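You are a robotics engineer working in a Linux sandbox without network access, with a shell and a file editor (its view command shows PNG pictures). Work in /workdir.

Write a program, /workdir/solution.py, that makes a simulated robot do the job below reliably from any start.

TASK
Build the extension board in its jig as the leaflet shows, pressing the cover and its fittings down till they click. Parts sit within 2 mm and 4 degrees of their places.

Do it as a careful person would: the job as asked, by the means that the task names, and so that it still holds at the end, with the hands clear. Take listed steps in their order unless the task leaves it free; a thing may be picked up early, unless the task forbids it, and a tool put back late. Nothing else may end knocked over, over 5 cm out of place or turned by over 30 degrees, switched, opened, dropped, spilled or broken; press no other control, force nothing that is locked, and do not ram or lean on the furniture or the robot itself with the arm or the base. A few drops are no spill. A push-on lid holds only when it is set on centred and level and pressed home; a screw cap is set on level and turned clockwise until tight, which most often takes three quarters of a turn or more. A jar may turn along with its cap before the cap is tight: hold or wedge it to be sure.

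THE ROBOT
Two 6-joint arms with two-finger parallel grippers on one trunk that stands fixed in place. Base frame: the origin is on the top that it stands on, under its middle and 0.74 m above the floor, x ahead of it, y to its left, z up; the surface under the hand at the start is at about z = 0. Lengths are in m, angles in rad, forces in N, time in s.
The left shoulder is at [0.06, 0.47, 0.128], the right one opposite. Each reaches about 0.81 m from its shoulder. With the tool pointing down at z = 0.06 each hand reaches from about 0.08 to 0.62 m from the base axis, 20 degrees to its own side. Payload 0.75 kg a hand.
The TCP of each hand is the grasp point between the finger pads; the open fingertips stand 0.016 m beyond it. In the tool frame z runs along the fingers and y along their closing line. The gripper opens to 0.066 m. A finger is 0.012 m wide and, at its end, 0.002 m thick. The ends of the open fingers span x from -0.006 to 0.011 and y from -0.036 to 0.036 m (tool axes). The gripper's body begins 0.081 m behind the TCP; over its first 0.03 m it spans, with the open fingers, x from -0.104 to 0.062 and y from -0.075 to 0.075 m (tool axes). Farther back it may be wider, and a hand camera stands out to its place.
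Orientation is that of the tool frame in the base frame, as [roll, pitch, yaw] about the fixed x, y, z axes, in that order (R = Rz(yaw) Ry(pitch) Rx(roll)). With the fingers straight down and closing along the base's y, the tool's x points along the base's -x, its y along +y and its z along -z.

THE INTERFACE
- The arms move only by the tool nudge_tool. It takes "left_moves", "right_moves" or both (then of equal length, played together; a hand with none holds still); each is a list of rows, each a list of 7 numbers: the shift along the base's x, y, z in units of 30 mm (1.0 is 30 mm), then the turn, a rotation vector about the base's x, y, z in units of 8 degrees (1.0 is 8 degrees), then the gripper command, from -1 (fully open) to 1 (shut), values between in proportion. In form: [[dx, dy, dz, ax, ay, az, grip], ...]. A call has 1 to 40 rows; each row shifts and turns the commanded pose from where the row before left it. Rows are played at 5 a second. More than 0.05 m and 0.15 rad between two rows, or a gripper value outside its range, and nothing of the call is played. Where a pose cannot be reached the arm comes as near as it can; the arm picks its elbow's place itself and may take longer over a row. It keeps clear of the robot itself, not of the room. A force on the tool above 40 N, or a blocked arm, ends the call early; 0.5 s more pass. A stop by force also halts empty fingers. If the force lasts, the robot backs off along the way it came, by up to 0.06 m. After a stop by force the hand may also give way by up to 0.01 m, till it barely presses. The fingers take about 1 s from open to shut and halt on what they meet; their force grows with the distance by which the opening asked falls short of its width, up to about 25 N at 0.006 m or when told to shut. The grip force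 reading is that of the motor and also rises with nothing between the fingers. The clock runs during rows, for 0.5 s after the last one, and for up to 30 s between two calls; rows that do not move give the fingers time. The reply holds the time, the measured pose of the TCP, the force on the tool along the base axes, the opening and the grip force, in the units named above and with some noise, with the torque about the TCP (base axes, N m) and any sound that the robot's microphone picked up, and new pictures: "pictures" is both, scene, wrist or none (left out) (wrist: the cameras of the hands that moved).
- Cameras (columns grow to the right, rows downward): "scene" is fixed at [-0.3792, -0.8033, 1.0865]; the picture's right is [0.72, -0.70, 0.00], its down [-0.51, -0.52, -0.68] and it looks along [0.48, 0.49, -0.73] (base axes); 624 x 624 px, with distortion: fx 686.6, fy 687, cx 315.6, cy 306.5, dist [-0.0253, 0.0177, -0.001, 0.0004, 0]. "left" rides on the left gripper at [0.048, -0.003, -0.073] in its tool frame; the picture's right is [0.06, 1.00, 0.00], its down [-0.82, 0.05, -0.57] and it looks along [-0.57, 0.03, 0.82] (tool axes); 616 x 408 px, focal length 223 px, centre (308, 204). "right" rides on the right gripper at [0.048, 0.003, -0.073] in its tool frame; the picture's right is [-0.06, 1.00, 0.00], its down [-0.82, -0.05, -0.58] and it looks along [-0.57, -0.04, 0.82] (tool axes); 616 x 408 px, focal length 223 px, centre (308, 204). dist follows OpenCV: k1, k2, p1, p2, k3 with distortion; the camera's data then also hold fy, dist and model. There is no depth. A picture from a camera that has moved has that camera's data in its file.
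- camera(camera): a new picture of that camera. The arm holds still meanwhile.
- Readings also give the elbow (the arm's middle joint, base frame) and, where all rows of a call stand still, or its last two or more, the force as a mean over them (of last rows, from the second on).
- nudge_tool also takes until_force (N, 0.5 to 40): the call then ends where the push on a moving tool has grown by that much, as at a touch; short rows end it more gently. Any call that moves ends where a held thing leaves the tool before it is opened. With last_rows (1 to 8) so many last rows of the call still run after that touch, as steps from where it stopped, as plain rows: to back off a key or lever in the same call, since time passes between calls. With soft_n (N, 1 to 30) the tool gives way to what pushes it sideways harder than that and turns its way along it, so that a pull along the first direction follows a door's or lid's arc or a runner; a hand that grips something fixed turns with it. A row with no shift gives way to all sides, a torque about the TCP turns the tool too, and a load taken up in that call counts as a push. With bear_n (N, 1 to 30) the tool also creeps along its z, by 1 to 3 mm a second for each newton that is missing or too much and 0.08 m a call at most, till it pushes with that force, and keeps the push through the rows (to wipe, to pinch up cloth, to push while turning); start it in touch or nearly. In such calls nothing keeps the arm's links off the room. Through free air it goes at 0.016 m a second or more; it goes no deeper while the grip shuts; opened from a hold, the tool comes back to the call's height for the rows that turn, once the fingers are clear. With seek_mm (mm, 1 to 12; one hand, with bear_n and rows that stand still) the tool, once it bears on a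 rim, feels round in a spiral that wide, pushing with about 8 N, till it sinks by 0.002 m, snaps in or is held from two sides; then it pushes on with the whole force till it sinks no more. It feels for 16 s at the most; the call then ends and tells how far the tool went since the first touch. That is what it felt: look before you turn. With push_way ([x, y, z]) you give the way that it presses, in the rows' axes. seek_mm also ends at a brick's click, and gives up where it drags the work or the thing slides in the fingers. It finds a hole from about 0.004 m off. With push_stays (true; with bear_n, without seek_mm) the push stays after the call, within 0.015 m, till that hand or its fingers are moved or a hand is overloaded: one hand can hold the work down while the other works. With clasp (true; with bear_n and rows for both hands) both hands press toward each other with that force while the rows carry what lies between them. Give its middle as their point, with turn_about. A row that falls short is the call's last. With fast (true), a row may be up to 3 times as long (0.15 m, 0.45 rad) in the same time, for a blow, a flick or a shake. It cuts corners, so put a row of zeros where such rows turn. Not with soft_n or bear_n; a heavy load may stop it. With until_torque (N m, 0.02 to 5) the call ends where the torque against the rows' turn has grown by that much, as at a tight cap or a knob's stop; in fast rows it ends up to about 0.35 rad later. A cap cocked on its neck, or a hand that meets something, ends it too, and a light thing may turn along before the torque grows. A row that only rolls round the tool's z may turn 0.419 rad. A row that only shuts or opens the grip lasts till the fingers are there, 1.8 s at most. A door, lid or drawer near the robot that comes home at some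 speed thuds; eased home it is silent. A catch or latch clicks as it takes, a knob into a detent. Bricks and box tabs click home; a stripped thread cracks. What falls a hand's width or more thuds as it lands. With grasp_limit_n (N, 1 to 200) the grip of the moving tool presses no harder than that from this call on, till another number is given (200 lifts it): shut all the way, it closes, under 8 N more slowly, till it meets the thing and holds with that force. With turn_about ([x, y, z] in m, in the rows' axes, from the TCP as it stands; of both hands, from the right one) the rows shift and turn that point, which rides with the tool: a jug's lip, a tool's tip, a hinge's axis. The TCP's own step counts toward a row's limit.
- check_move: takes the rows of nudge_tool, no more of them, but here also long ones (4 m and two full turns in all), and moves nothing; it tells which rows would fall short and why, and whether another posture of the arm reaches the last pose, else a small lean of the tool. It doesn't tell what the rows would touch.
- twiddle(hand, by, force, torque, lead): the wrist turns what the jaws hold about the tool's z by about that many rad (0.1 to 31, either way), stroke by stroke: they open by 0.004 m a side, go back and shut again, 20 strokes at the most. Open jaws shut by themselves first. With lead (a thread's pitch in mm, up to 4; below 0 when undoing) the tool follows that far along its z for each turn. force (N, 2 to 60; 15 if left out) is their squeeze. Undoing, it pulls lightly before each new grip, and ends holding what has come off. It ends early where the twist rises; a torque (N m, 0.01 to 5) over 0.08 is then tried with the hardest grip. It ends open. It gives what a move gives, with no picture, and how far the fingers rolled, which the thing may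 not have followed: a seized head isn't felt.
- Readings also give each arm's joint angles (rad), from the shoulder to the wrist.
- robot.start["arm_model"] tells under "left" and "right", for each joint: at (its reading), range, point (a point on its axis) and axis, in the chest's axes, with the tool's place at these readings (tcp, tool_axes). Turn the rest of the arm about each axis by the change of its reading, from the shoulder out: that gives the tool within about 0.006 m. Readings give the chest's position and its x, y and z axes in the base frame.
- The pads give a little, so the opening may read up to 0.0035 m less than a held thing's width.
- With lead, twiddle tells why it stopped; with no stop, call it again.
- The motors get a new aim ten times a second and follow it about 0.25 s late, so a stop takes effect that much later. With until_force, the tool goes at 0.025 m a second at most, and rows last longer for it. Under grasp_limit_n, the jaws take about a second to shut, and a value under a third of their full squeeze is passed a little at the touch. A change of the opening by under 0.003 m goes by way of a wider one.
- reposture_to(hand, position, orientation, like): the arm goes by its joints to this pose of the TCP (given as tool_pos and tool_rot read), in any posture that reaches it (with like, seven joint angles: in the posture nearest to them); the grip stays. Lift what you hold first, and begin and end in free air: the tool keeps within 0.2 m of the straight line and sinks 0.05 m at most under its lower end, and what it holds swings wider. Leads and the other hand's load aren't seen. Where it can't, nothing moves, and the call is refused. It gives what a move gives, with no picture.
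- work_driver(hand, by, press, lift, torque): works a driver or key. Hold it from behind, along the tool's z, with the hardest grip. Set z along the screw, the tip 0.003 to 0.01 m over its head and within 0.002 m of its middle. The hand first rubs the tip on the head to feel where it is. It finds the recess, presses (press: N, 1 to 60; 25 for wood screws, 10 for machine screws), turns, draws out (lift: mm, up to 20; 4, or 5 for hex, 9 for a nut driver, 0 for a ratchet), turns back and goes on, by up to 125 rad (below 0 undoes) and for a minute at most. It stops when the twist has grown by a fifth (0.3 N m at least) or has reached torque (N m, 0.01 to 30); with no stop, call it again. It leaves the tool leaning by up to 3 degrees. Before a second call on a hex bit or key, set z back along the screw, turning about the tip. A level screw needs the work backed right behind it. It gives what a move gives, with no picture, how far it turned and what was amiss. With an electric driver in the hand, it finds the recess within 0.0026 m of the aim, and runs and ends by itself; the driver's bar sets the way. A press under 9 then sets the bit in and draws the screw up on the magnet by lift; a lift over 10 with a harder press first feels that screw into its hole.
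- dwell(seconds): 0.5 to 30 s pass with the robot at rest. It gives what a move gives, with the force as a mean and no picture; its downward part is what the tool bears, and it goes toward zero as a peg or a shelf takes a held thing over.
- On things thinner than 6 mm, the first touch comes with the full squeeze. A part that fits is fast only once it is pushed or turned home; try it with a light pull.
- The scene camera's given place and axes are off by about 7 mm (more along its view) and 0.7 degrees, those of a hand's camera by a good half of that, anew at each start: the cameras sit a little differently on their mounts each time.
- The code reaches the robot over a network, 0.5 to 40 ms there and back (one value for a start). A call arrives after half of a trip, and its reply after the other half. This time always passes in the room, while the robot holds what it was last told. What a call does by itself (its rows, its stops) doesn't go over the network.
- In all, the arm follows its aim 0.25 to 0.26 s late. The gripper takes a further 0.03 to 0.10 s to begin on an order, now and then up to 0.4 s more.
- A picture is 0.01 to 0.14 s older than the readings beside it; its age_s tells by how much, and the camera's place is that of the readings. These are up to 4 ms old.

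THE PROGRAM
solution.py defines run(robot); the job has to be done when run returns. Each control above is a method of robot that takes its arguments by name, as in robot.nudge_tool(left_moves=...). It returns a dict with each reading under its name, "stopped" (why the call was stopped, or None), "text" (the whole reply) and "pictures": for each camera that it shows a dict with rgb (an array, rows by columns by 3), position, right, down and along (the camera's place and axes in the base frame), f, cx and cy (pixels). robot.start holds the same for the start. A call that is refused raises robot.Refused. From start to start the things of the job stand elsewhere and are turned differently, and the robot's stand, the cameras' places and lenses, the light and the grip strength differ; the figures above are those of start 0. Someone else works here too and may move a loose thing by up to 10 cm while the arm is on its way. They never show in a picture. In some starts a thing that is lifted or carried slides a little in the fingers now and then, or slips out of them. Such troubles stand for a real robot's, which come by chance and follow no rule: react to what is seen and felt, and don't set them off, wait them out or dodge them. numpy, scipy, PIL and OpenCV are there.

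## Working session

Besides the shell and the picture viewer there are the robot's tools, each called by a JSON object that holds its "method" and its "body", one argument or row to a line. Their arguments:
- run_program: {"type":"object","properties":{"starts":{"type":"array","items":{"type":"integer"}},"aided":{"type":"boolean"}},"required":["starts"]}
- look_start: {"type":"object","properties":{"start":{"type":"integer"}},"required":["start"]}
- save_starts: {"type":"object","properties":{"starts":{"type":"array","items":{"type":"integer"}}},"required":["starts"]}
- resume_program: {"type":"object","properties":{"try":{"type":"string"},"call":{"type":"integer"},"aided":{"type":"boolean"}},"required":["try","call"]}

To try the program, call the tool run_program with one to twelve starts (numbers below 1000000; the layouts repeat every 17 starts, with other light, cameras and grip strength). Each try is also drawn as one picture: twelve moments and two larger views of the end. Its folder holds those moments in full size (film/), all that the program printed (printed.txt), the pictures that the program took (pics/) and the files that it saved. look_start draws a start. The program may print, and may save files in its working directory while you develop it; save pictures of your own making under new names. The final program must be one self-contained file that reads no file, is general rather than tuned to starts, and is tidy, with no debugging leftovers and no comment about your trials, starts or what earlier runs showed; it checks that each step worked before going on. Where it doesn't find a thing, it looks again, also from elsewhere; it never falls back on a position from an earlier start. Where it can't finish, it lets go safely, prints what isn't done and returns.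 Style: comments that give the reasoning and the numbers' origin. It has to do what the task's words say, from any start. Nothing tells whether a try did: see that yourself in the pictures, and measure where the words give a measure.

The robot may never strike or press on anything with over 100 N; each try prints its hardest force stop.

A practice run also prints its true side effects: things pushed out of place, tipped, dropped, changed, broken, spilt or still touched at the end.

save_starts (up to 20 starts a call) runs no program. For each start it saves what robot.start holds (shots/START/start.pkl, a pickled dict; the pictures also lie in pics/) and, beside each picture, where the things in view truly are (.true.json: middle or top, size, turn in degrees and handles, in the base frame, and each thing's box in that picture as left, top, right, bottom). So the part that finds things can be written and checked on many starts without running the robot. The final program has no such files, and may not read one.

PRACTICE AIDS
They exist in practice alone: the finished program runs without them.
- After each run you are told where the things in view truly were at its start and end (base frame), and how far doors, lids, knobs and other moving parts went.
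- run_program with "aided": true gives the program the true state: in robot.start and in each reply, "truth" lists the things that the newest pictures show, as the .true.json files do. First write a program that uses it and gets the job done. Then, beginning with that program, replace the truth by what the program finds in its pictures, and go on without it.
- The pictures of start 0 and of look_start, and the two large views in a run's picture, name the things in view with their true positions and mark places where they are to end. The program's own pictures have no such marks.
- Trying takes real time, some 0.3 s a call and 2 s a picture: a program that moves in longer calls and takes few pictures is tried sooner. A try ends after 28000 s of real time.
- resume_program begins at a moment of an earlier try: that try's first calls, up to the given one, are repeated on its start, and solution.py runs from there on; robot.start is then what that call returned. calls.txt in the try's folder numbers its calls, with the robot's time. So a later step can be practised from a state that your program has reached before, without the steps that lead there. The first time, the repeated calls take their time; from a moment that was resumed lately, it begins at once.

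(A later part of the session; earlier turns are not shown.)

```bash
cd /workdir && cat src/h_room.py src/i_search.py
```

```text
from g_calibration import *
#<
# ---------------------------------------------------------------------------------------------
# The room as boxes, the hand as points, and the choice of grasps and ways that keep them apart.
# ---------------------------------------------------------------------------------------------

NEAR = 20       # mm beyond which an obstacle is of no concern
CRUISE = 40     # least height of a travelling hand: over any loose part, wherever it was put
LET_GO = 6      # mm by which the fingers open to leave a part in its place
# What stands of the robot on the table, as (x, y, radius, height): the mast, and for each arm its
# base plate and column.
FIXTURES = ((0, 0, 58, 110), (-25, 0, 57, 600),
            (40, 470, 108, 24), (60, 470, 72, 180), (40, -470, 108, 24), (60, -470, 72, 180))


class Thing:
    """One object with its best known pose."""

    def __init__(self, rest, T):
        self.kind, self.rest, self.T = rest.kind, rest, T
        self.sighting = None     # the best one: (arm, joint angles, pose in the camera)
        self.distance = np.inf   # from which that was taken
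        self.merit = 0           # how well it has matched at best
        self.lead = 0            # by how much its present turn has matched better than any other
        self.seat = None         # its pose in the board's frame, once it is built in


def box_points(low, high, spacing):
    """Points on the edges and faces of a box."""
    axes = [np.linspace(a, b, int((b - a) / spacing) + 2) for a, b in zip(low, high)]
    points = np.stack(np.meshgrid(*axes), -1).reshape(-1, 3)
    return points[((points == low) | (points == high)).any(1)]


# The gripper's rail, its two camera brackets and the wrist, within the stated outline.
GRIPPER = np.vstack([box_points(low, high, 22) for low, high in (
    ((-28, -76, -111), (28, 76, -66)), ((-104, -26, -125), (64, 26, -72)), ((-45, -45, -230), (45, 45, -125)))])


def hand_points(gap):
    points = [GRIPPER]
    for side, (mesh, place) in zip(FINGERS, finger_body(gap)):
        root, tip = carry(place, mesh.faces[0][0][::-1]), carry(place, mesh.faces[-1][0])
        for share in (0, 0.07, 0.14, 0.22, 0.31, 0.42, 0.55, 0.75, 1):
            ring = tip + share * (root - tip)
            points += [ring, (ring + np.roll(ring, 1, 0)) / 2]
        points.append(carriage_corners(gap, side))
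    return np.vstack(points)


def load_points(kind):
    return box_points(kind.mesh.low, kind.mesh.high, 14)


class Room:
    def __init__(self):
        self.things = []

    @staticmethod
    def holds(points, margin=0):
        """Whether these points lie on the stretch of table that the arms serve."""
        return (np.abs(points[:, 0] - 320) < 350 + margin) & (np.abs(points[:, 1]) < 740 + margin)

    def loose(self, kind):
        return [thing for thing in self.things if thing.kind is kind and thing.seat is None]

    def built(self):
        return [thing for thing in self.things if thing.seat is not None]

    def height(self, points, kind):
        """The height at which a part's foot would rest at these points."""
        height = np.zeros(len(points))
        for thing in self.things if kind.radius < 100 and kind.grips else ():
            if thing.kind in (STAND, BLOCK, JIG) or thing.kind in (SHELL, COVER) and thing.seat is not None:
                low, high = thing.kind.mesh.blocks[0]
                local = carry(inv(thing.T), points[:, :3])[:, :2]
                over = ((local > low[:2]) & (local < high[:2])).all(1)
                sunk = (SLOT if thing.kind is STAND and kind in STRIPS.values()
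                        else kind.depth if thing.kind is BLOCK and kind.turns == ROUND else 0)
                height[over] = np.maximum(height[over], thing.T[2, 3] + high[2] - sunk)
        return height

    def obstacles(self, skip=()):
        """Boxes, some with rounded upright edges: (pose of the middle, half size, rounding)."""
        boxes = [(flat(x, y), (0, 0, height), radius) for x, y, radius, height in FIXTURES]
        for thing in self.things:
            if thing.kind is LEAFLET:  # its leaning face and its prop, 8 mm thicker than they are
                face = thing.T @ pose(turn=rot(-X * LEAFLET_LEAN))
                boxes += [(face @ pose((0, 5, 153)), (218, 13, 161), 0),
                          (thing.T @ pose((0, 140, 0)), (218, 61, 150), 0)]
            elif thing not in skip:
                boxes += [(thing.T @ pose((low + high) / 2), (high - low) / 2, 0)
                          for low, high in thing.kind.mesh.blocks]
        return Obstacles(boxes)


class Obstacles:
    def __init__(self, boxes):
        poses, self.halves, self.roundings = (np.array(column, float) for column in zip(*boxes))
        self.turns, self.middles = poses[:, :3, :3], poses[:, :3, 3]
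        self.extents = np.einsum("bij,bj->bi", np.abs(self.turns), self.halves) + NEAR + self.roundings[:, None]

    def gaps(self, points):
        """The points' least distance from the table and from each box near them."""
        gaps, low, high = [points[:, 2].min()], points.min(0), points.max(0)
        for b in np.flatnonzero(((self.middles - self.extents < high) & (self.middles + self.extents > low)).all(1)):
            near = points[(np.abs(points - self.middles[b]) < self.extents[b]).all(1)]
            if len(near):
                out = np.abs((near - self.middles[b]) @ self.turns[b]) - self.halves[b]
                side = (np.hypot(*np.maximum(out[:, :2], 0).T) + np.minimum(out[:, :2].max(1), 0)
                        - self.roundings[b])
                out = np.c_[side, out[:, 2]]
                gaps.append((np.hypot(*np.maximum(out, 0).T) + np.minimum(out.max(1), 0)).min())
        return np.array(gaps)

    def crowding(self, points):
        """A cost that is slight for gaps over 4 mm and grows steeply as they close."""
        return np.exp(np.minimum((2 - self.gaps(points)) / 1.2, 12)).sum()


def raised(T, height):
    return pose(Z * height) @ T


def joint_path(arm, corners):
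    """Joint angles through these postures, in rows of at most 25 mm and 0.11 rad."""
    path = []
    for a, b in zip(corners, corners[1:]):
        poses = [arm.tool_at(a + share * (b - a)) for share in np.linspace(0, 1, 5)]
        steps = np.array([to_twist(inv(p) @ q) for p, q in zip(poses, poses[1:])])
        count = int(4 * max(np.linalg.norm(steps[:, :3], axis=1).max() / 25,
                            np.linalg.norm(steps[:, 3:], axis=1).max() / 0.11)) + 1
        path += [a + (b - a) * k / count for k in range(1, count + 1)]
    return path


def plan_way(arm, goal, obstacles, points):
    """The shortest of many ways to a pose that keeps `points` of the tool 15 mm off everything."""
    start, end, random = arm.tool, arm.joints(goal), np.random.default_rng(0)

    def clearance(path):
        cloud = np.vstack([carry(arm.tool_at(q), points) for q in path])
        return min(obstacles.gaps(cloud).min(), cloud[:, 2].min() - CRUISE + 15)

    wanted = min(15, clearance([arm.q, end]) - 2)
    ways = [[arm.q, end]]
    for rise in np.arange(0, 200, 12):
        level = min(start[2, 3], goal[2, 3]) + rise
        up, down = (arm.joints(arm.within_reach(raised(T, max(level - T[2, 3], 0)))) for T in (start, goal))
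        up[5] = arm.q[5] + wrap(up[5] - arm.q[5])
        ways.append([arm.q, up, down, end])
        for _ in range(12):
            # Detours, with the wrist's roll done early, late or at a spot where a long part has room.
            waist = (up[0] + down[0]) / 2 + random.uniform(-1, 1) * (abs(up[0] - down[0]) / 2 + 0.3)
            place = arm.shoulder * [1, 1, 0] + rot(Z * waist) @ [random.uniform(190, 520), 0, level]
            via = arm.joints(arm.within_reach(pose(place, DOWN)))
            rolls = [np.r_[via[:5], up[5] + share * (down[5] - up[5])]
                     for share in np.sort(np.clip(random.uniform(-0.7, 1.7, 2), 0, 1))]
            ways.append([arm.q, up, *rolls, down, end])

    def length(corners):
        return np.linalg.norm(np.diff([arm.tool_at(q)[:3, 3] for q in corners], axis=0) * [1, 1, 2], axis=1).sum()

    best = (-np.inf, None)
    for corners in sorted(ways, key=length):
        path = joint_path(arm, corners)
        room = clearance(path)
        if room >= wanted:
            return path
        best = max(best, (room, path), key=lambda entry: entry[0])
    if best[0] < min(wanted, 3):
        raise Setback(f"the {arm.hand} arm has no clear way")
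    return best[1]


class Grasp:
    """One way to hold a part: `tool` is the tool's pose in the part's frame."""

    def __init__(self, kind, turn, width, lean, slide):
        self.width, self.cost = width, (lean / (12 * DEG)) ** 2 + (slide / 35) ** 2
        tips = kind.grip_at + X * slide + Z * 5 * abs(np.sin(lean))  # a leaning tip's corner hangs lower
        self.tool = pose(tips, rot(Z * turn) @ rot(Y * lean) @ DOWN) @ pose(-FINGERTIP)


def grasps_of(kind):
    slides = np.array([0, -0.5, 0.5, -1, 1]) * kind.slide if kind.slide else [0]
    return [Grasp(kind, turn + flip, width, lean * DEG, slide) for turn, width in kind.grips
            for flip in (0, np.pi) for lean in range(-36, 37, 6) for slide in slides]


def strain(arm, T):
    """A cost for working near a joint's end, here and 30 mm higher; infinite out of reach."""
    spare = min(arm.spare(T), arm.spare(raised(T, 30)))
    return np.inf if spare < 0.03 else 0.06 / spare


def plan_transfer(arms, thing, targets, obstacles):
    """The best (cost, arm, grasp, opening, target) to bring a thing to one of `targets`."""
    options = []
    for arm, grasp in itertools.product(arms, grasps_of(thing.kind)):
        cost = grasp.cost + strain(arm, thing.T @ grasp.tool)
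        if cost < np.inf:
            options += [(cost + strain(arm, T @ grasp.tool), arm, grasp, T) for T in targets]
    best = (np.inf,)
    for cost, arm, grasp, T in sorted(options, key=lambda option: option[0]):
        if cost >= best[0]:
            break
        cost += obstacles.crowding(carry(raised(T, 2.5 * thing.kind.clicks) @ grasp.tool, hand_points(grasp.width + LET_GO)))
        for extra, penalty in ((12, 0), (7, 0.7)):
            opening = min(grasp.width + extra, WIDEST)
            total = cost + penalty + obstacles.crowding(carry(thing.T @ grasp.tool, hand_points(opening)))
            if total < best[0]:
                best = (total, arm, grasp, opening, T)
    return best
from h_room import *
#<
# ---------------------------------------------------------------------------------------------
# Finding things. A pose is judged by probes: points on the thing's top, which should show its
# colours where nothing known explains them, and points round it, which should show what is known.
# ---------------------------------------------------------------------------------------------

def likeness(pixels, colour, slack=0.07, darkest=0.5, brightest=1.7):
    """1 for pixels that have this colour in some light; 0.6 where the hue is `slack` rad off."""
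    scale = np.clip((pixels * colour).sum(-1) / (colour * colour).sum(-1), darkest, brightest)
    miss = ((pixels - scale[..., None] * colour) ** 2).sum(-1)
    return np.exp(-0.5 * miss / (16 + slack ** 2 * (pixels ** 2).sum(-1)))


def command(camera, places, radius=0):
    """How well a camera makes out things at these places: 0 too far or too slanting, 1 well."""
    way = camera[:3, 3] - places[:, :3]
    distance = np.linalg.norm(way, axis=1)
    return np.clip(np.minimum((560 + radius / 2 - distance) / 160, (way[:, 2] / distance - 0.45) / 0.3), 0, 1)


class Rest:
    """One way for a thing to lie on a level surface: `T` is its pose over the point (0, 0, 0)."""

    def __init__(self, kind, turn):
        corners = kind.mesh.corners @ turn.T
        low, high = corners.min(0), corners.max(0)
        self.kind, self.upright = kind, turn[2, 2] > 0.9
        self.T = pose(-np.r_[(low + high)[:2] / 2, low[2]], turn)
        half, self.top = (high - low)[:2] / 2, (high - low)[2]
        self.radius = np.linalg.norm(half)
        # The top view is drawn as by a camera 10 m up, at about 200 pixels to its length.
        pitch = np.clip(self.radius / 100, 0.25, 0.7)
        eye = View(dict(rgb=np.zeros((1, 1, 3)), f=1e4 / pitch, cx=0.5, cy=0.5), pose(1e4 * Z, DOWN))
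        grid = np.stack(np.meshgrid(*[np.arange(-h, h) for h in half / pitch + 2]), -1)
        colour, depth, owner = eye.cast([(kind.mesh, inv(eye.camera) @ self.T)], grid.reshape(-1, 2))
        self.palette, label = np.unique(colour.round(), axis=0, return_inverse=True)
        label = label.reshape(grid.shape[:2])
        inner = ndimage.distance_transform_edt(ndimage.morphological_gradient(label, 2) == 0) * pitch
        # Probes keep off the blurred borders, and small patches of colour get more than their share.
        height = np.where(owner == 0, 1e4 - depth, np.inf)
        weight = (np.minimum(inner + pitch / 2, 3).ravel() ** 2 * np.exp(np.minimum(height, 25) / 20)
                  * (height < 85) * (likeness(colour, TABLE, 0.02, 0.3) < 0.9))
        weight /= np.sqrt(np.bincount(label.ravel(), weight) + 1e-9)[label.ravel()]
        chosen = np.searchsorted(np.cumsum(weight), (np.arange(PROBES) + 0.5) / PROBES * weight.sum())
        self.probes = carry(eye.camera, eye.rays(grid.reshape(-1, 2)[chosen]) * depth[chosen, None])
        self.labels = label.ravel()[chosen]
        # Each place round it is probed at its foot's height and at its top's: one of them is in sight.
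        outline = oblong(*(2 * half + 8), 0, radius=min(half.min(), 6) + 3)
        run = np.r_[0, np.cumsum(np.linalg.norm(outline - np.roll(outline, -1, 0), axis=1))]
        ring = np.transpose([np.interp(np.arange(RING) / RING * run[-1], run, np.r_[c, c[0]]) for c in outline.T])
        self.points = np.vstack([self.probes, ring, ring + Z * min(self.top, 30)])

    def place(self, T):
        """(x, y, z, yaw) of the spot that the thing lies on at pose T."""
        spot = T @ inv(self.T)
        return np.r_[spot[:3, 3], yaw_of(spot)]


PROBES, RING = 80, 24


@functools.cache
def rests_of(kind):
    """Upright first, then the ways in which a part may have fallen. Long ones don't stand on end."""
    turns = [0 * X]
    if kind.grips:
        turns += [X * QUARTER, X * np.pi]
    if kind.grips and kind.turns != ROUND:
        turns += [-X * QUARTER] + [Y * QUARTER, -Y * QUARTER] * int(kind.radius < 50)
    return [Rest(kind, rot(turn)) for turn in turns]


class Search:
    """Looks for things in one picture. `plain` is how well the known explains each pixel."""

    def __init__(self, view, room):
        self.view, self.room, self.scene = view, room, []
        self.random = np.random.default_rng(0)
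        self.blind = view.hidden.copy()
        self.plain = likeness(view.rgb, TABLE.astype(np.float32), 0.033, 0.42, 1.7)
        v, u = np.nonzero((self.plain < 0.7) & ~self.blind)
        eye, feet = view.camera[:3, 3], view.ground(np.c_[u, v], 0)
        for x, y, radius, height in FIXTURES:
            # The point of each ray, below the fixture's top, that comes nearest to its axis.
            way, off = eye[:2] - feet[:, :2], [x, y] - feet[:, :2]
            share = np.clip((way * off).sum(1) / (way * way).sum(1), 0, min(height / eye[2], 1))
            self.blind[v, u] |= np.hypot(*(off - share[:, None] * way).T) < radius + 5
        # The robot's outline is known only roughly, so whatever dark adjoins it is left out too.
        self.blind |= ndimage.binary_dilation(self.blind, iterations=12, mask=(view.rgb.max(2) < 75) & (self.plain < 0.7))
        self.spots, self.matches = np.nonzero((self.plain < 0.7) & ~self.blind), {}
        # Floor and walls lie outside the hull of the table's colour.
        table = cv2.findNonZero(cv2.erode(np.uint8((self.plain > 0.7) & ~self.blind), np.ones((7, 7))))
        self.table = np.zeros(self.blind.shape, np.uint8)
        if table is not None:
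            cv2.fillConvexPoly(self.table, cv2.convexHull(table), 1)

    def match(self, colour):
        if tuple(colour) not in self.matches:
            self.matches[tuple(colour)] = likeness(self.view.rgb[self.spots], colour)
        return self.matches[tuple(colour)]

    def explain(self, items):
        """Takes in meshes with their poses in the camera, so that only what is new stands out."""
        view, (height, width) = self.view, self.blind.shape
        self.scene = self.scene + items
        grid = np.stack(np.meshgrid(np.arange(0, width, 2), np.arange(0, height, 2)), -1) + 0.5
        corners = view.project(np.vstack([carry(T, mesh.corners) for mesh, T in items]))
        inside = ((grid > corners.min(0) - 2) & (grid < corners.max(0) + 2)).all(-1)
        if not inside.any():
            return
        colour, owner = np.tile(np.float32(TABLE), inside.shape + (1,)), np.full(inside.shape, -1)
        colour[inside], _, owner[inside] = view.cast(items, grid[inside])
        near = cv2.resize(cv2.dilate(np.uint8(owner >= 0), np.ones((5, 5))), (width, height)) > 0
        if items[0][0] is LEAFLET.mesh:  # its drawings of the parts must not be taken for them
            self.blind |= near
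            return
        colour = cv2.resize(colour, (width, height))
        v, u = (index[near[self.spots]] for index in self.spots)
        for dv, du in ((0, 0), (2, 0), (-2, 0), (0, 2), (0, -2)):
            drawn = colour[np.clip(v + dv, 0, height - 1), np.clip(u + du, 0, width - 1)]
            self.plain[v, u] = np.maximum(self.plain[v, u], likeness(view.rgb[v, u], drawn, 0.06, 0.3, 1.6))
        self.plain[v, u] = np.maximum(self.plain[v, u], view.rgb[v, u].max(1) < 35)  # deep shadow

    def pixels(self, rest, places):
        """For each place (x, y, z, yaw), the rest's points as flat pixel indices, and which show."""
        view, (x, y, z) = self.view, np.float32(rest.points.T)
        place = np.float32(places).T[..., None]
        c, s = np.cos(place[3]), np.sin(place[3])
        world = (place[0] + c * x - s * y, place[1] + s * x + c * y, place[2] + z)
        right, down, along = (row[3] + sum(a * b for a, b in zip(row, world))
                              for row in np.float32(inv(view.camera)[:3]))
        scale = np.float32(view.f) / np.maximum(along, 1)
        u, v = (np.int32(a * scale + np.float32(middle + 0.5)) for a, middle in zip((right, down), view.centre))
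        shown = (u > 0) & (u < view.size[0]) & (v > 0) & (v < view.size[1])
        index = (v * view.size[0] + u) * shown
        return index, shown & ~self.blind.ravel()[index]

    def judge(self, rest, gains, places):
        """Each place's score, at most 1, and the share of its points that are in sight."""
        index, shown = self.pixels(rest, places)
        gain = (gains[rest.labels, index[:, :PROBES]] * shown[:, :PROBES]).sum(1)
        round_it = np.where(shown, self.plain.ravel()[index], -1)[:, PROBES:].reshape(-1, 2, RING).max(1)
        clutter = np.where(round_it < 0, 0, 1 - round_it).sum(1)
        top, ring = shown[:, :PROBES].mean(1), (round_it >= 0).mean(1)
        if rest.kind is LEAFLET:  # it hides what is round it
            clutter, ring = 0, top
        return (gain / PROBES / (top + 0.1) - 0.8 * clutter / RING / (ring + 0.1)) * 1.1, np.minimum(top, ring)

    def locate(self, rest, least_share, near=None, within=8, tried=()):
        """The best place, anywhere or `within` so many mm of a pose: (score, share in sight, pose)."""
        plain, random = self.plain[self.spots], self.random
        gains = np.tile(-0.6 * self.plain, (len(rest.palette), 1, 1))
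        places = [np.zeros((0, 4))]
        for label in np.unique(rest.labels):
            gain = 0.25 + 0.75 * self.match(rest.palette[label]) - plain
            gains[label][self.spots] = np.maximum(gain, -0.6)
            # Guesses put a probe on a pixel of its colour, at any turn.
            v, u = (index[(gain > 0.6) & ~self.blind[self.spots]] for index in self.spots)
            feet = self.view.ground(np.c_[u, v], 10)
            fitting = (self.table[v, u] > 0) & self.room.holds(feet) & (command(self.view.camera, feet) > 0)
            if near is None and fitting.sum() > 5:
                probes = np.repeat(rest.probes[rest.labels == label], min(10 + fitting.sum() // 4, 25), 0)
                pick = random.choice(np.flatnonzero(fitting), len(probes))
                uv, yaw = np.c_[u[pick], v[pick]], random.uniform(-np.pi, np.pi, len(probes))
                if rest.kind is LEAFLET:  # it faces the robot
                    yaw = yaw / 6 - QUARTER
                floor = self.room.height(self.view.ground(uv, probes[:, 2:]), rest.kind)
                spot = self.view.ground(uv, (probes[:, 2] + floor)[:, None])
                spot = spot[:, 0] + 1j * spot[:, 1] - (probes[:, 0] + 1j * probes[:, 1]) * np.exp(1j * yaw)
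                places.append(np.c_[spot.real, spot.imag, floor, yaw])
        if near is not None:
            places.append(rest.place(near) + random.normal(size=(400, 4)) * random.uniform(0, 1, (400, 1))
                          * [within, within, 0, 0.1])
        places, gains = np.vstack(places), gains.reshape(len(gains), -1)
        # The best guesses breed, in ever finer steps. Unrelated ones are kept so as not to get stuck.
        for size in (0.12 * rest.radius + 2, 0.06 * rest.radius + 1.5, 0.02 * rest.radius + 1, 1, 0):
            places = places[self.room.holds(places) & (command(self.view.camera, places, rest.radius) > 0)]
            for T in tried:
                places = places[np.linalg.norm(places - rest.place(T), axis=1) > 25]
            places[:, 2] = self.room.height(places, rest.kind)
            if not len(places):
                return 0, 0, None
            score, share = self.judge(rest, gains, places)
            # Where a picture leaves the place open, as along a half-seen part, the expected one wins.
            astray = 0 if near is None else np.linalg.norm(places - rest.place(near), axis=1) / within
            order = np.argsort(2 * np.maximum(least_share + 0.05 - share, 0) + 0.04 * astray - 0.2 * share - score)
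            if not size or score[order[0]] < 0.05:
                break
            cells = np.round(places[order] / [3 * size, 3 * size, np.inf, 3 * size / rest.radius])
            places = places[order[np.sort(np.unique(cells[:200], axis=0, return_index=True)[1])[:12]]]
            # Copies turned end for end about the topmost probes keep a tab in place.
            pivot = rest.probes[rest.probes[:, 2] > rest.probes[:, 2].max() - 1, :2].mean(0) @ [1, 1j]
            shift = 2 * pivot * np.exp(1j * places[:3, 3])
            places = np.vstack([places, places[:3] + np.c_[shift.real, shift.imag, 0 * shift.real, np.pi + 0 * shift.real]])
            steps = random.normal(size=(360, 4)) * [size, size, 0, size / rest.radius]
            places = np.vstack([places, np.tile(places, (360, 1))[:360] + steps * random.uniform(0.2, 1, (360, 1))])
        return score[order[0]], share[order[0]], flat(*places[order[0]]) @ rest.T
```

```bash
cd /workdir && cat src/j_lookout.py
```

```text
from i_search import *
#<
LOG = []  #dev
# ---------------------------------------------------------------------------------------------
# Keeping track: every picture confirms, moves, adds or removes things, and adds to the calibration.
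# ---------------------------------------------------------------------------------------------

def about_middle(rest, angle):
    """The change of a thing's pose that turns it on the spot."""
    return inv(rest.T) @ flat(0, 0, 0, angle) @ rest.T


class Lookout:
    def __init__(self, arms, room):
        self.arms, self.room, self.calibration = arms, room, Calibration(arms)
        self.jig = self.board = None  # the jig, and the frame in which the parts have their places
        self.play = np.eye(4)         # between the two: the shell lies loosely between the stops
        self.tied = False             # whether both arms know the jig well enough to fit it unsought

    def calibrate(self, view, fit, landmark):
        self.calibration.add(view, fit, landmark)
        if self.jig:
            self.set_board(self.calibration.jig, self.calibration.jig @ self.play)
        for thing in self.room.things:
            if thing.sighting:
                self.put_down(thing)
        for arm in self.arms:
            arm.carry_along()

    def set_board(self, jig, board):
        self.jig.T, self.board = jig, board
        for thing in self.room.built():
            thing.T = board @ thing.seat

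    def put_down(self, thing):
        """Sets a thing's pose from its sighting, sliding it along the line of sight onto its support."""
        arm, q, seen = thing.sighting
        camera = arm.tool_at(q) @ arm.mount
        T, eye = camera @ seen, camera[:3, 3]
        if thing.rest.upright:
            middle = carry(T, Z * min(thing.kind.top, 20))
            foot = self.room.height(T[None, :3, 3], thing.kind)[0]
            shift = (middle - eye) * (foot - T[2, 3]) / (middle - eye)[2]
            T = flat(*(T[:3, 3] + shift), yaw_of(T))
        thing.T = T

    def see_fingers(self, arm):
        view, seen = arm.view(fingers=True), inv(arm.mount)
        fit = fit_body(view, finger_body(arm.gap), seen, 2 * self.calibration.doubt(view, seen, "fingers"))
        if fit.quality > 0.45:
            self.calibrate(view, fit, "fingers")

    def fit_near(self, search, rest, T):
        """Fits the edges of a thing that the search has placed at T, right to within 3 px."""
        view, kind = search.view, rest.kind
        seen, A = inv(view.camera) @ T, adjoint(inv(rest.T))
        level = rest.upright and (T @ inv(rest.T))[2, 3] < 1
        give = (0.2, 0.2) if level else (2, 1) if rest.upright else (3, 10)  # in height and in tilt
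        turn = 1 if kind.turns == ROUND and rest.upright else 20
        doubt = 2 * self.calibration.doubt(view, seen) + A @ spread((30, 30, give[0]), (give[1], give[1], turn)) @ A.T
        points = carry(inv(rest.T), rest.probes)
        points = points[view.shows(view.project(carry(seen, points))) | (np.arange(PROBES) % 20 == 0)]
        J = np.transpose([(view.project(carry(seen @ from_twist(step), points))
                           - view.project(carry(seen, points))).ravel() / 1e-4 for step in 1e-4 * np.eye(6)])
        slack = max(3, 1.5 * view.f / np.linalg.norm(seen[:3, 3]))
        doubt = np.linalg.inv(np.linalg.inv(doubt) + J.T @ J / len(points) / slack ** 2)
        return fit_body(view, kind.body, seen, (doubt + doubt.T) / 2, search.scene)

    def best_turn(self, search, rest, T, lead=0):
        """Of the turns that leave a thing's outline alike, the fit of the best and its lead."""
        kind = rest.kind
        count = (4 if kind is SOCKET and abs(rest.T[2, 2]) > 0.9
                 else 2 if kind in (JIG, SHELL, COVER, SWITCH) and rest.upright else 1)
        fits = [self.fit_near(search, rest, T @ about_middle(rest, 2 * np.pi * k / count)) for k in range(count)]
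        merits = [fit.quality * np.sqrt(fit.count) for fit in fits] + [0]
        merits[0] += lead
        return fits[np.argmax(merits[:-1])], np.diff(sorted(merits))[-1]

    def adopt(self, search, thing, fit):
        view, kind = search.view, thing.kind
        thing.distance = np.linalg.norm(fit.T[:3, 3])
        if kind is JIG:
            self.calibrate(view, fit, "jig")
            return
        thing.sighting = view.arm, view.q, fit.T
        self.put_down(thing)
        if (kind.radius > 28 and kind not in STRIPS.values() and kind is not LEAFLET and thing.rest.upright
                and thing.T[2, 3] < 1 and fit.quality > 0.45 and fit.count > 40):
            self.calibrate(view, fit, "table")

    def convincing(self, search, kind, score, fit):
        """Limits lie between the values of true things and of what they can be mistaken for."""
        if kind in STRIPS.values():  # thin, and its brass glints
            return fit.quality > 0.12 and score + fit.quality > (0.62 if kind is STRIPS["black"] else 0.5)
        return fit.quality > {JIG: 0.35, FUSE: 0.45, BLOCK: 0.4}.get(kind, 0.3) and score + fit.quality > 0.8

    def check(self, search, thing, closely):
        """Looks for a known thing near its place. It is forgotten if that place is plainly empty."""
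        view, rest, kind = search.view, thing.rest, thing.kind
        place, seen = rest.place(thing.T)[None], inv(view.camera) @ thing.T
        in_sight, clear = search.pixels(rest, place)[1][0, :PROBES].mean(), command(view.camera, place, rest.radius)[0]
        if in_sight > 0.2 and clear > 0:
            error = np.sqrt(np.trace(self.calibration.doubt(view, seen, "jig")[:3, :3])) if self.jig else 20
            within = min(6 + 1.5 * error + thing.distance / 80, 40)
            score, share, T = search.locate(rest, min(0.8 * in_sight, 0.6), thing.T, within)
            log = ['check', kind.name, score, share, T, None]; LOG.append(log)  #dev
            shift = np.linalg.norm((T - thing.T)[:3, 3]) if score > 0.2 else np.inf
            if shift < 2.5 * within:
                found = inv(view.camera) @ T
                if shift < 5 and score > 0.4:
                    seen = found
                if share > 0.3 and (closely or shift > 8 or score < 0.4 or kind.radius > 100
                                    or np.linalg.norm(found[:3, 3]) < 0.85 * thing.distance):
                    fit, lead = self.best_turn(search, rest, T, thing.lead)
                    log[5] = (fit.quality, fit.count, lead)  #dev
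                    if self.convincing(search, kind, score, fit):
                        seen, thing.lead, thing.merit = fit.T, lead, max(thing.merit, score + fit.quality)
                        self.adopt(search, thing, fit)
                    elif fit.quality < 0.3 and score < 0.5:
                        shift = np.inf
            if shift >= 2.5 * within and in_sight > 0.7 and clear > 0.7 and kind is not JIG:
                probes = carry(seen @ inv(rest.T), rest.probes)
                if (view.cast(search.scene, view.project(probes))[1] > probes[:, 2] - 12).mean() > 0.8:
                    log[0] = 'lost'  #dev
                    self.room.things.remove(thing)
                    return
        search.explain([(kind.mesh, seen)])

    def discover(self, search, rest):
        """Looks for a thing that is not known yet, and tells whether one was found."""
        kind, tried = rest.kind, []
        least_share = 0.3 if kind is LEAFLET else 0.5 if kind.radius > 100 else 0.75
        for _ in range(3):
            score, share, T = search.locate(rest, least_share, tried=tried)
            if score < 0.25:
                break
            tried.append(T)
            if share < least_share:
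                continue
            fit, lead = self.best_turn(search, rest, T)
            log = ['reject', kind.name, score, share, T, (fit.quality, fit.count, lead)]; LOG.append(log)  #dev
            # One more than there should be is either one that has been moved, or the truer find.
            known = self.room.loose(kind) + [thing for thing in self.room.built() if thing.kind is kind]
            welcome = len(known) < COUNTS[kind] or any(
                np.linalg.norm((thing.T - T)[:2, 3]) < 130 or thing.merit < score + fit.quality
                for thing in self.room.loose(kind))
            if welcome and self.convincing(search, kind, score, fit) and (kind is not JIG or lead > 1):
                log[0] = 'new'  #dev
                thing = Thing(rest, search.view.camera @ fit.T)
                thing.lead, thing.merit = lead, score + fit.quality
                self.room.things.append(thing)
                if kind is JIG:
                    self.jig, self.calibration.state[24:] = thing, (*thing.T[:2, 3], yaw_of(thing.T))
                self.adopt(search, thing, fit)
                search.explain([(kind.mesh, fit.T)])
                return True
        return False

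    def register(self, view):
        """Fits the jig with all that is built into it, then the board alone. These poses, unlike the
        calibration's, hold to a few tenths of a millimetre near where the hand is now."""
        built, seen = self.room.built(), inv(view.camera) @ self.calibration.jig
        board = [(thing.kind.mesh, thing.seat) for thing in built]
        fit = fit_body(view, JIG.body + [(mesh, self.play @ seat) for mesh, seat in board], seen,
                       2 * self.calibration.doubt(view, seen, "jig"), self.scene(view, built + [self.jig]))
        trace('reg', fit.quality, fit.count, tw(inv(seen) @ fit.T))  #dev
        if fit.quality < 0.3 or fit.count < 40:
            return False
        self.calibrate(view, fit, "jig")
        self.set_board(view.camera @ fit.T, view.camera @ fit.T @ self.play)
        if board:
            alone = fit_body(view, board, fit.T @ self.play, spread((0.6, 0.6, 0.3), (0.2, 0.1, 0.25)),
                             self.scene(view, built))
            play = inv(fit.T) @ alone.T
            trace('board', alone.quality, alone.count, tw(play))  #dev
            if alone.quality > 0.3 and alone.count > 100:
                self.play = flat(*np.clip(play[:2, 3], -1.5, 1.5), 0, yaw_of(play))
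                self.set_board(self.jig.T, view.camera @ alone.T)
        return True

    def scene(self, view, without):
        return [(thing.kind.mesh, inv(view.camera) @ thing.T) for thing in self.room.things if thing not in without]

    def see_in_hand(self, view):
        """Corrects the held part's pose in the tool. Only a much better match counts as a slide."""
        arm = view.arm
        thing, in_tool = arm.held
        seen, A = inv(arm.mount) @ in_tool, adjoint(inv(in_tool) @ pose(FINGERTIP))
        held, slid = (fit_body(view, thing.kind.body, seen, A @ doubt @ A.T, self.scene(view, [thing]))
                      for doubt in (spread((0.5, 0.3, 0.2), (0.2, 0.3, 0.6)), spread((3, 0.4, 3), (0.5, 5, 0.8))))
        trace('hand', held.quality, slid.quality, held.count, tw(inv(seen) @ held.T), tw(inv(seen) @ slid.T), arm.gap)  #dev
        if slid.quality > max(held.quality + 0.1, 0.3):
            trace('EV slid')  #dev
            arm.held = thing, arm.mount @ slid.T
        elif held.quality > 0.25:
            arm.held = thing, arm.mount @ held.T
        arm.carry_along()

    def observe(self, view, target=None):
        search, kinds = Search(view, self.room), SOUGHT
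        if self.tied:
            if command(view.camera, self.jig.T[None, :3, 3], JIG.radius) > 0:
                self.register(view)
            search.explain([(thing.kind.mesh, inv(view.camera) @ thing.T) for thing in [self.jig] + self.room.built()])
            kinds = [kind for kind in SOUGHT if kind is not JIG]
        for kind in kinds:
            for thing in self.room.loose(kind):
                self.check(search, thing, thing is target)
            for _ in range(COUNTS[kind] - sum(thing.kind is kind for thing in self.room.built())):
                if kind in (JIG, LEAFLET) and self.room.loose(kind) or not self.discover(search, rests_of(kind)[0]):
                    break
        for entry in LOG: trace(*entry[:4], entry[4] is not None and entry[4][:3, 3], entry[5])  #dev
        LOG.clear()  #dev
        return search
```

```bash
cd /workdir && cat src/k_job.py; cat build.py dev.py w1.py rv.py lay.py
```

```text
from j_lookout import *
#<
# ---------------------------------------------------------------------------------------------
# The job
# ---------------------------------------------------------------------------------------------

CELLS = np.stack(np.meshgrid(np.arange(-10, 670, 25), np.arange(-725, 740, 25), [10.0]), -1).reshape(-1, 3)
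WORKABLE = 40  # a transfer that costs more would come within a millimetre or so of something


class Job:
    def __init__(self, robot):
        self.arms, self.room = [Arm(robot, hand) for hand in ("left", "right")], Room()
        self.lookout, self.active = Lookout(self.arms, self.room), None
        self.unseen = np.ones(len(CELLS))  # how much each cell of the table is worth another look
        self.latest = {}                   # each arm's last picture with nothing in its hand
        self.phase = 'start'  #dev

    # Getting about ---------------------------------------------------------------------------

    def travel(self, arm, goal, picture=False):
        if self.active not in (None, arm):
            self.park(self.active)
        self.active = arm
        points, skip = hand_points(arm.gap if arm.held else max(arm.gap, arm.opening)), []
        if arm.held:
            thing, in_tool = arm.held
            points, skip = np.vstack([points, carry(in_tool, load_points(thing.kind))]), [thing]
        arm.follow(plan_way(arm, arm.within_reach(goal), self.room.obstacles(skip), points), picture)

    def park(self, arm):
        """Straight ahead of its own base, an arm is clear of the other one and of the leaflet."""
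        self.travel(arm, pose((290, 480 * arm.side, 200), DOWN))
        self.active = None

    def rise(self, arm, height, picture=False):
        arm.move(arm.within_reach(raised(arm.tool, height)), picture=picture)

    # Looking ---------------------------------------------------------------------------------

    def coverage(self, camera, view):
        """How well each cell shows from there, with the gripper in the picture as in `view`."""
        uv = view.project(carry(inv(camera), CELLS))
        shown = np.mean([view.shows(uv + step) for step in ((0, 25), (0, -25), (25, 0), (-25, 0))], 0)
        return shown ** 2 * command(camera, CELLS) ** 2

    def look(self, arm, target=None):
        view = self.latest[arm] = arm.view()
        self.lookout.observe(view, target)
        self.unseen *= 1 - 0.8 * self.coverage(view.camera, view)
        return view

    def explore(self):
        """Takes the picture that shows most of what has been seen least."""
        self.phase = 'explore'  #dev
        obstacles, options = self.room.obstacles(), []
        # Till the leaflet is found, the hands stay farther back than they started.
        front = 600 if self.room.loose(LEAFLET) else 280
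        for arm, waist, radius, yaw in itertools.product(
                self.arms, range(-90, 31, 15), (230, 330, 430), range(0, 360, 45)):
            place = arm.shoulder * [1, 1, 0] + rot(Z * waist * DEG * arm.side) @ [radius, 0, 230]
            T = pose(place, rot(Z * yaw * DEG) @ DOWN)
            if place[0] < front and place[1] * arm.side > 60 and arm.spare(T) > 0.1:
                worth = self.unseen @ self.coverage(T @ arm.mount, self.latest[arm])
                options.append((worth * (1 if arm is self.active else 0.6), arm, T))
        for _, arm, T in sorted(options, key=lambda option: -option[0]):
            if obstacles.gaps(carry(T, hand_points(WIDEST))).min() > NEAR - 1:
                self.travel(arm, T, picture=True)
                self.look(arm)
                return

    def miss(self, place):
        """A thing has gone from this place: it was moved by up to 100 mm, or has fallen and bounced."""
        distance = np.linalg.norm((CELLS - place)[:, :2], axis=1)
        self.unseen = np.maximum(self.unseen, 0.02 + 5 * np.exp(-0.5 * (distance / 80) ** 2))

    def lacking(self, kinds):
        return [kind for kind in kinds if sum(thing.kind is kind for thing in self.room.things) < COUNTS[kind]]

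    def survey(self):
        for arm in self.arms:
            self.lookout.see_fingers(arm)
            self.look(arm)
            for opening in (40, 14):
                arm.grip(opening, picture=True)
                self.lookout.see_fingers(arm)
            self.latest[arm] = arm.view()
        for arm in self.arms:
            self.park(arm)
        for _ in range(20):
            if not self.lacking([JIG, LEAFLET]):
                break
            self.explore()
        else:
            raise Setback("the jig or the leaflet cannot be found")
        jig = self.lookout.jig
        for arm in self.arms:
            # Close views of the jig from two sides tie both arms to it.
            self.phase = 'jig'  #dev
            for aside, height, yaw in ((150, 190, 20), (130, 140, 70)):
                T = pose(jig.T[:3, 3] + [-20, aside * arm.side, height], rot(-Z * yaw * DEG * arm.side) @ DOWN)
                self.travel(arm, T, picture=True)
                self.look(arm)
        self.lookout.tied = True
        for _ in range(16):
            if not self.lacking([kind for kind, _ in STEPS]):
                break
            self.explore()

    # Picking up ------------------------------------------------------------------------------

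    def plan(self, thing, place):
        turns = [flat(0, 0, 0, 2 * np.pi * k / thing.kind.turns) for k in range(thing.kind.turns)]
        targets = [self.lookout.board @ place @ turn for turn in turns]
        return plan_transfer(self.arms, thing, targets, self.room.obstacles([thing]))

    def choose(self, kind, place):
        for _ in range(25):
            things = sorted(self.room.loose(kind), key=lambda thing: -thing.merit)[:COUNTS[kind]]
            if things:
                # Of several, the most awkward goes first, while there is most room round its place.
                costs = [self.plan(thing, place)[0] for thing in things]
                return things[np.argmax([cost if cost < WORKABLE else -min(cost, 1e9) for cost in costs])]
            self.explore()
        raise Setback(f"the {kind.name} cannot be found")

    def sight(self, arm, thing):
        """Looks at a thing that is about to be taken; returns its pose as measured from here."""
        place = thing.T[:3, 3]
        view = self.look(arm, thing)
        if thing not in self.room.things or thing.sighting[1] is not view.q:
            self.room.things = [other for other in self.room.things if other is not thing]
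            self.miss(place)
            raise Setback(f"the {thing.kind.name} is not where it was")
        T = view.camera @ thing.sighting[2]
        return flat(*T[:3, 3], yaw_of(T)) if thing.rest.upright else T

    def pick(self, thing, place):
        kind, hovering = thing.kind, None
        above = kind.top - kind.grip_at[2]
        self.phase = 'hover'  #dev
        for _ in range(4):
            cost, *plan = self.plan(thing, place)
            if cost == np.inf:
                raise Setback(f"the {kind.name} is out of reach")
            arm, grasp, opening, target = plan
            trace('plan', kind.name, arm.hand, cost, opening, thing.T[:3, 3], tw(inv(pose(turn=DOWN)) @ grasp.tool))  #dev
            goal = arm.within_reach(raised(thing.T @ grasp.tool, above + 50))
            off = to_twist(inv(goal) @ arm.tool)
            if hovering is arm and np.linalg.norm(off[:3]) < 25 and np.linalg.norm(off[3:]) < 15 * DEG:
                break
            arm.opening, hovering = opening, arm
            self.travel(arm, goal, picture=True)
            self.sight(arm, thing)
        if cost > WORKABLE:
            raise Setback(f"there is no room to take the {kind.name}")
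        self.phase = 'close'  #dev
        arm.opening = opening
        arm.move(arm.within_reach(raised(thing.T @ grasp.tool, above + 8)), picture=True)
        T = self.sight(arm, thing)
        self.phase = 'descend'  #dev
        arm.home_in(raised(T @ grasp.tool, above + 3), 1)
        if arm.lower((arm.tool - T @ grasp.tool)[2, 3]) > 3:
            raise Setback(f"the fingers do not get down beside the {kind.name}")
        arm.grip(0, picture=True)
        trace('grasp', arm.gap, tw(inv(T @ grasp.tool) @ arm.tool), T[2, 3] - thing.T[2, 3])  #dev
        if abs(arm.gap + 1 - grasp.width) > 2.5:  # the pads give by about 1 mm
            raise Setback(f"the {kind.name} is not between the fingers")
        # The pads centre the part and lay it flat between them; the rest of the miss remains.
        tips = pose(FINGERTIP)
        miss = to_twist(inv(arm.tool @ tips) @ T @ grasp.tool @ tips) * [1, 0, 1, 0, 1, 0]
        arm.held = thing, tips @ from_twist(miss) @ inv(grasp.tool @ tips)
        thing.sighting, thing.distance = None, np.inf
        self.lookout.see_in_hand(arm.view())  #dev
        self.phase = 'lift'  #dev
        self.rise(arm, 35, picture=True)
        self.lookout.see_in_hand(arm.view())
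        turn = round(yaw_of(inv(self.lookout.board @ place) @ target) * kind.turns / (2 * np.pi))
        return arm, place @ flat(0, 0, 0, 2 * np.pi * turn / kind.turns)

    # Building in -----------------------------------------------------------------------------

    def insert(self, arm, place):
        thing, lookout = arm.held[0], self.lookout
        kind, stop = thing.kind, 2.5 * thing.kind.clicks

        def over(height, shift=(0, 0)):
            return lookout.board @ pose((*shift, height)) @ place @ inv(arm.held[1])

        def height():
            return (inv(lookout.board @ place) @ thing.T)[2, 3]

        def take_aim():
            view = arm.view()
            lookout.see_in_hand(view)
            return lookout.register(view)

        self.phase = 'carry'  #dev
        self.travel(arm, over(kind.depth + 25), picture=True)
        take_aim()
        for shift in ((0, 0), (0, 0), (0, 0.8), (0, -0.8), (0.8, 0), (-0.8, 0)):
            self.phase = 'near'  #dev
            arm.home_in(over(kind.depth + 5), 1.5, arm.held[1][:3, 3])
            take_aim()
            self.phase = 'insert'  #dev
            arm.home_in(over(kind.depth + 2, shift), 0.35, arm.held[1][:3, 3])
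            trace('over', tw(inv(lookout.board @ place) @ thing.T))  #dev
            arm.lower(height() - stop)
            trace('in', tw(inv(lookout.board @ place) @ thing.T), arm.heard.split())  #dev
            arm.view()  #dev
            if height() < kind.depth - 4.5:
                return
            trace('EV blocked', kind.name)  #dev
            self.rise(arm, 10)
        raise Setback(f"the {kind.name} does not go in")

    def let_go(self, arm):
        self.phase = 'open'  #dev
        arm.opening, arm.held = arm.gap, None
        arm.grip(min(arm.gap + 1 + LET_GO, WIDEST))

    def press(self, arm, thing):
        """Presses on a part with the shut fingers, ever harder, till it is heard to snap in."""
        self.phase = 'press'  #dev
        top = carry(thing.T, [-16 * (thing.kind is COVER), 0, thing.kind.top])  # a bar between two windows
        touch = pose(top, arm.tool[:3, :3]) @ pose(-FINGERTIP)
        arm.grip(0)
        arm.home_in(raised(touch, 6), 1)
        arm.lower((arm.tool - touch)[2, 3] - 2)
        aim = arm.aim
        for force in (3, 7, 11, 16, 0, 7, 16, 22):
            arm.play([arm.pushed(aim, force)], 2)
            trace('press', force, carry(inv(thing.T) @ arm.tool, FINGERTIP) - [0, 0, thing.kind.top], arm.heard.split())  #dev
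            if latched(arm.heard):
                break
        arm.play([aim], 1)
        arm.move(arm.within_reach(raised(touch, 35)), picture=True)

    def build_in(self, kind, place):
        thing = self.choose(kind, place)
        arm, place = self.pick(thing, place)
        arm.heard = ""
        self.insert(arm, place)
        self.let_go(arm)
        thing.seat, thing.T = place, self.lookout.board @ place
        self.phase = 'leave'  #dev
        self.rise(arm, kind.top - kind.grip_at[2] + 15, picture=True)
        if kind.clicks and not latched(arm.heard):
            self.press(arm, thing)
        self.phase = 'verify'  #dev
        view = arm.view()
        self.lookout.register(view)
        seen = inv(view.camera) @ thing.T  #dev
        fits = [fit_body(view, kind.body, seen, d, self.lookout.scene(view, [thing])) for d in (spread(0.4, 0.4), spread(2.5, 4))]  #dev
        trace('seat', kind.name, fits[0].quality, fits[1].quality, tw(inv(seen) @ fits[1].T), kind.clicks and not latched(arm.heard) and 'EV nosnap')  #dev

    def recover(self):
        self.phase = 'recover'  #dev
        arm = self.active
        if arm is None:
            return
        if arm.held:
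            thing = arm.held[0]
            self.room.things.remove(thing)
            self.miss(thing.T[:3, 3])
        if arm.opening == 0:
            self.let_go(arm)
        self.rise(arm, max(110 - arm.tool[2, 3], 5), picture=True)
        self.look(arm)

    def run(self):
        self.survey()
        for kind, place in STEPS:
            for _ in range(6):
                trace('==', kind.name, self.arms[0].reply['time'])  #dev
                self.kind = kind.name  #dev
                try:
                    self.build_in(kind, place)
                    break
                except Setback as setback:
                    trace('EV setback', kind.name, self.phase, setback, self.active and self.active.heard)  #dev
                    self.recover()
            else:
                print(f"Not done: the {kind.name} and the steps after it.")
                break
        if self.active:
            self.park(self.active)


def latched(heard):
    """A catch snaps as it takes, and pops if it lets go again."""
    return heard.rfind("snap") > heard.rfind("pop")


def run(robot):
    return devrun(robot, Job)  #dev
    Job(robot).run()
from dev import devrun  #dev
import glob,sys
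out=[]
for i,f in enumerate(sorted(glob.glob('/workdir/src/[a-z]_*.py'))):
    s=open(f).read(); out.append((s.split('#<\n',1)[1] if i else s).strip('\n'))
s='\n\n\n'.join(out)+'\n'
if len(sys.argv)>1 and sys.argv[1]=='dev': s="import sys; sys.path.insert(0,'/workdir')\n"+s
else: s=''.join(l for l in s.splitlines(True) if not l.rstrip().endswith('#dev'))
compile(s,'solution.py','exec'); open('/workdir/solution.py','w').write(s); print(len(s.splitlines()),'lines')
"""Development helpers: logging proxy."""
import pickle, time, copy, numpy as np
class Logged:
    def __init__(s,robot):
        s._r=robot; s.Refused=robot.Refused; s.start=robot.start; s.log=[('start',{},s._slim(robot.start),None)]; s.note=None
    def _slim(s,r):
        r=dict(r)
        if r.get('pictures'):
            import cv2
            r['pictures']={c:{**{a:b for a,b in p.items() if a!='rgb'},'png':cv2.imencode('.png',np.ascontiguousarray(p['rgb']))[1]} for c,p in r['pictures'].items()}
        return r
    def __getattr__(s,n):
        def f(**k):
            try: r=getattr(s._r,n)(**k)
            except s.Refused as e:
                s.log.append((n,k,{'refused':str(e)},None)); raise
            s.log.append((n,copy.deepcopy(k),s._slim(r),copy.deepcopy(s.note() if callable(s.note) else s.note))); return r
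        return f
    def save(s): pickle.dump(s.log,open('log.pkl','wb'))
def load(run):
    import cv2
    L=pickle.load(open(f'/workdir/runs/{run}/log.pkl','rb'))
    class P(dict):
        def __missing__(s,k):
            if k=='rgb': return cv2.imdecode(s['png'],1)
            raise KeyError(k)
    for n,k,r,_ in L:
        if r.get('pictures'): r['pictures']={c:P(p) for c,p in r['pictures'].items()}
    return L
TRACE=[None,None]
def fmt(a):
    if isinstance(a,(float,np.floating)): return '%.2f'%a
    if isinstance(a,np.ndarray): return '['+' '.join('%.1f'%x for x in a.ravel())+']'
    if isinstance(a,(tuple,list)): return '('+' '.join(fmt(x) for x in a)+')'
    return str(a)
def trace(*a):
    if TRACE[0]: print(len(TRACE[1].log)-1,*[fmt(x) for x in a],file=TRACE[0],flush=True)
def tw(T):
    from scipy.spatial.transform import Rotation
    return np.r_[T[:3,3],Rotation.from_matrix(T[:3,:3]).as_rotvec(degrees=True)]
def devrun(robot,Job):
    import traceback
    robot=Logged(robot); TRACE[:]=open('trace.txt','w'),robot; t0=time.process_time()
    try:
        s=Job(robot); s.kind='survey'
        robot.note=lambda:(s.kind,s.phase,[(x.kind.name,x.T.copy(),x.seat) for x in s.room.things],[(a.offsets,a.mount,a.held and a.held[1]) for a in s.arms])
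        s.run()
    except BaseException: trace('EV crash',traceback.format_exc()); print('crash')
    finally: trace('end',time.process_time()-t0); robot.save()
"""w1.py RUN calls... : logged pictures with the believed poses drawn in."""
import sys; from rv import *
NAMES={k.name:k for k in SOUGHT}
def show(run,calls,out='v/a.png',cols=2,scale=1.3,draw=True):
    L=dev.load(run); ims=[]
    for v in views(run):
        if v.i in calls:
            note=L[min(v.i+1,len(L)-1)][3]
            items=[(NAMES[n].mesh,inv(v.camera)@T) for n,T,s in note[2] if n!='leaflet'] if draw else []
            im=overlay(v,items,scale); cv2.putText(im,str(v.i),(3,18),0,.6,(0,255,255),2); ims.append(im)
    tile(ims,cols,out)
if __name__=='__main__':
    a=sys.argv[2:]; show(sys.argv[1],[int(x) for x in a if x.isdigit()],draw='raw' not in a,cols=3 if 'small' in a else 2,scale=.85 if 'small' in a else 1.3)
"""Views of a logged run, with the calibration that the run had (or none)."""
from vis import *
from h_room import *
from lay import truth,shot_truth,KIND
class R: pass
def arms_of(L):
    r=R(); r.start=L[0][2]; return [Arm(r,h) for h in('left','right')]
def views(run,logged=True):
    L=dev.load(run); arms=arms_of(L)
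    for i,(n,k,r,note) in enumerate(L):
        for j,a in enumerate(arms):
            if a.hand in (r.get('pictures') or {}):
                a.read(r)
                if logged and i+1<len(L) and L[i+1][3]: a.offsets,a.mount=L[i+1][3][3][j][:2]
                v=a.view(); v.i,v.note,v.reply=i,note,r; yield v
import sys,json; sys.path.insert(0,'/workdir/src')
sys.path.insert(0,"/workdir"); from d_vision import *
KIND={'white lower shell':SHELL,'red contact strip':STRIPS['red'],'green contact strip':STRIPS['green'],'black contact strip':STRIPS['black'],'terminal block':TERMINAL,'blue cover':COVER,'socket insert':SOCKET,'switch module':SWITCH,'fuse holder':FUSE,'pilot lens':LENS,'strip stand':STAND,'small parts stand':BLOCK,'leaflet':LEAFLET}
def truth(things):
    out=[]
    for t in things:
        if t['name'] not in KIND: continue
        k=KIND[t['name']]; T=flat(t['centre'][0]*1000,t['centre'][1]*1000,t['foot_top_z'][0]*1000,t['yaw']*DEG)
        if k is SHELL: T=T@flat(1.5,0)
        if k is LEAFLET: T=T@flat(0,-96.5)
        out.append((k,T))
        if k is BLOCK: out.append((JIG,flat(T[0,3]-105,T[1,3]-370,0,-90*DEG)))
    return out
def shot_truth(s):
    out={}
    for c in('scene','left','right'):
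        for t in json.load(open(f'/workdir/shots/{s}/pics/000_{c}.true.json'))['things']: out[t['name'],tuple(t['centre'])]=t
    return truth(out.values())
def plan(items,k=0.3,W=(-150,800),H=(-750,750)):
    im=np.full((int((W[1]-W[0])*k),int((H[1]-H[0])*k),3),(110,140,110),np.uint8)
    px=lambda p:np.round(np.c_[(H[1]-p[:,1])*k,(W[1]-p[:,0])*k]).astype(np.int32)
    for c,r in(((60,470),105),((60,-470),105),((0,0),50)): cv2.circle(im,tuple(px(np.array([c]))[0].tolist()),int(r*k),(40,40,40),-1)
    for kind,T in sorted(items,key=lambda i:i[1][2,3]+(i[0].top if i[0] is not LEAFLET else 0)):
        for f,c,n in sorted(zip(kind.mesh.faces,kind.mesh.colours,kind.mesh.normals),key=lambda a:a[0][0][:,2].mean()):
            if n[2]>.3: cv2.fillConvexPoly(im,px(carry(T,f[0])),c[::-1].tolist())
    return im
if __name__=='__main__':
    ims=[]
    for s in range(17):
        im=plan(shot_truth(s),.27); cv2.putText(im,str(s),(3,18),0,.6,(0,0,0),2); ims.append(cv2.copyMakeBorder(im,1,1,1,1,0))
    while len(ims)%4: ims.append(ims[0]*0)
    cv2.imwrite('v/a.png',np.vstack([np.hstack(ims[i:i+4]) for i in range(0,len(ims),4)]))
```

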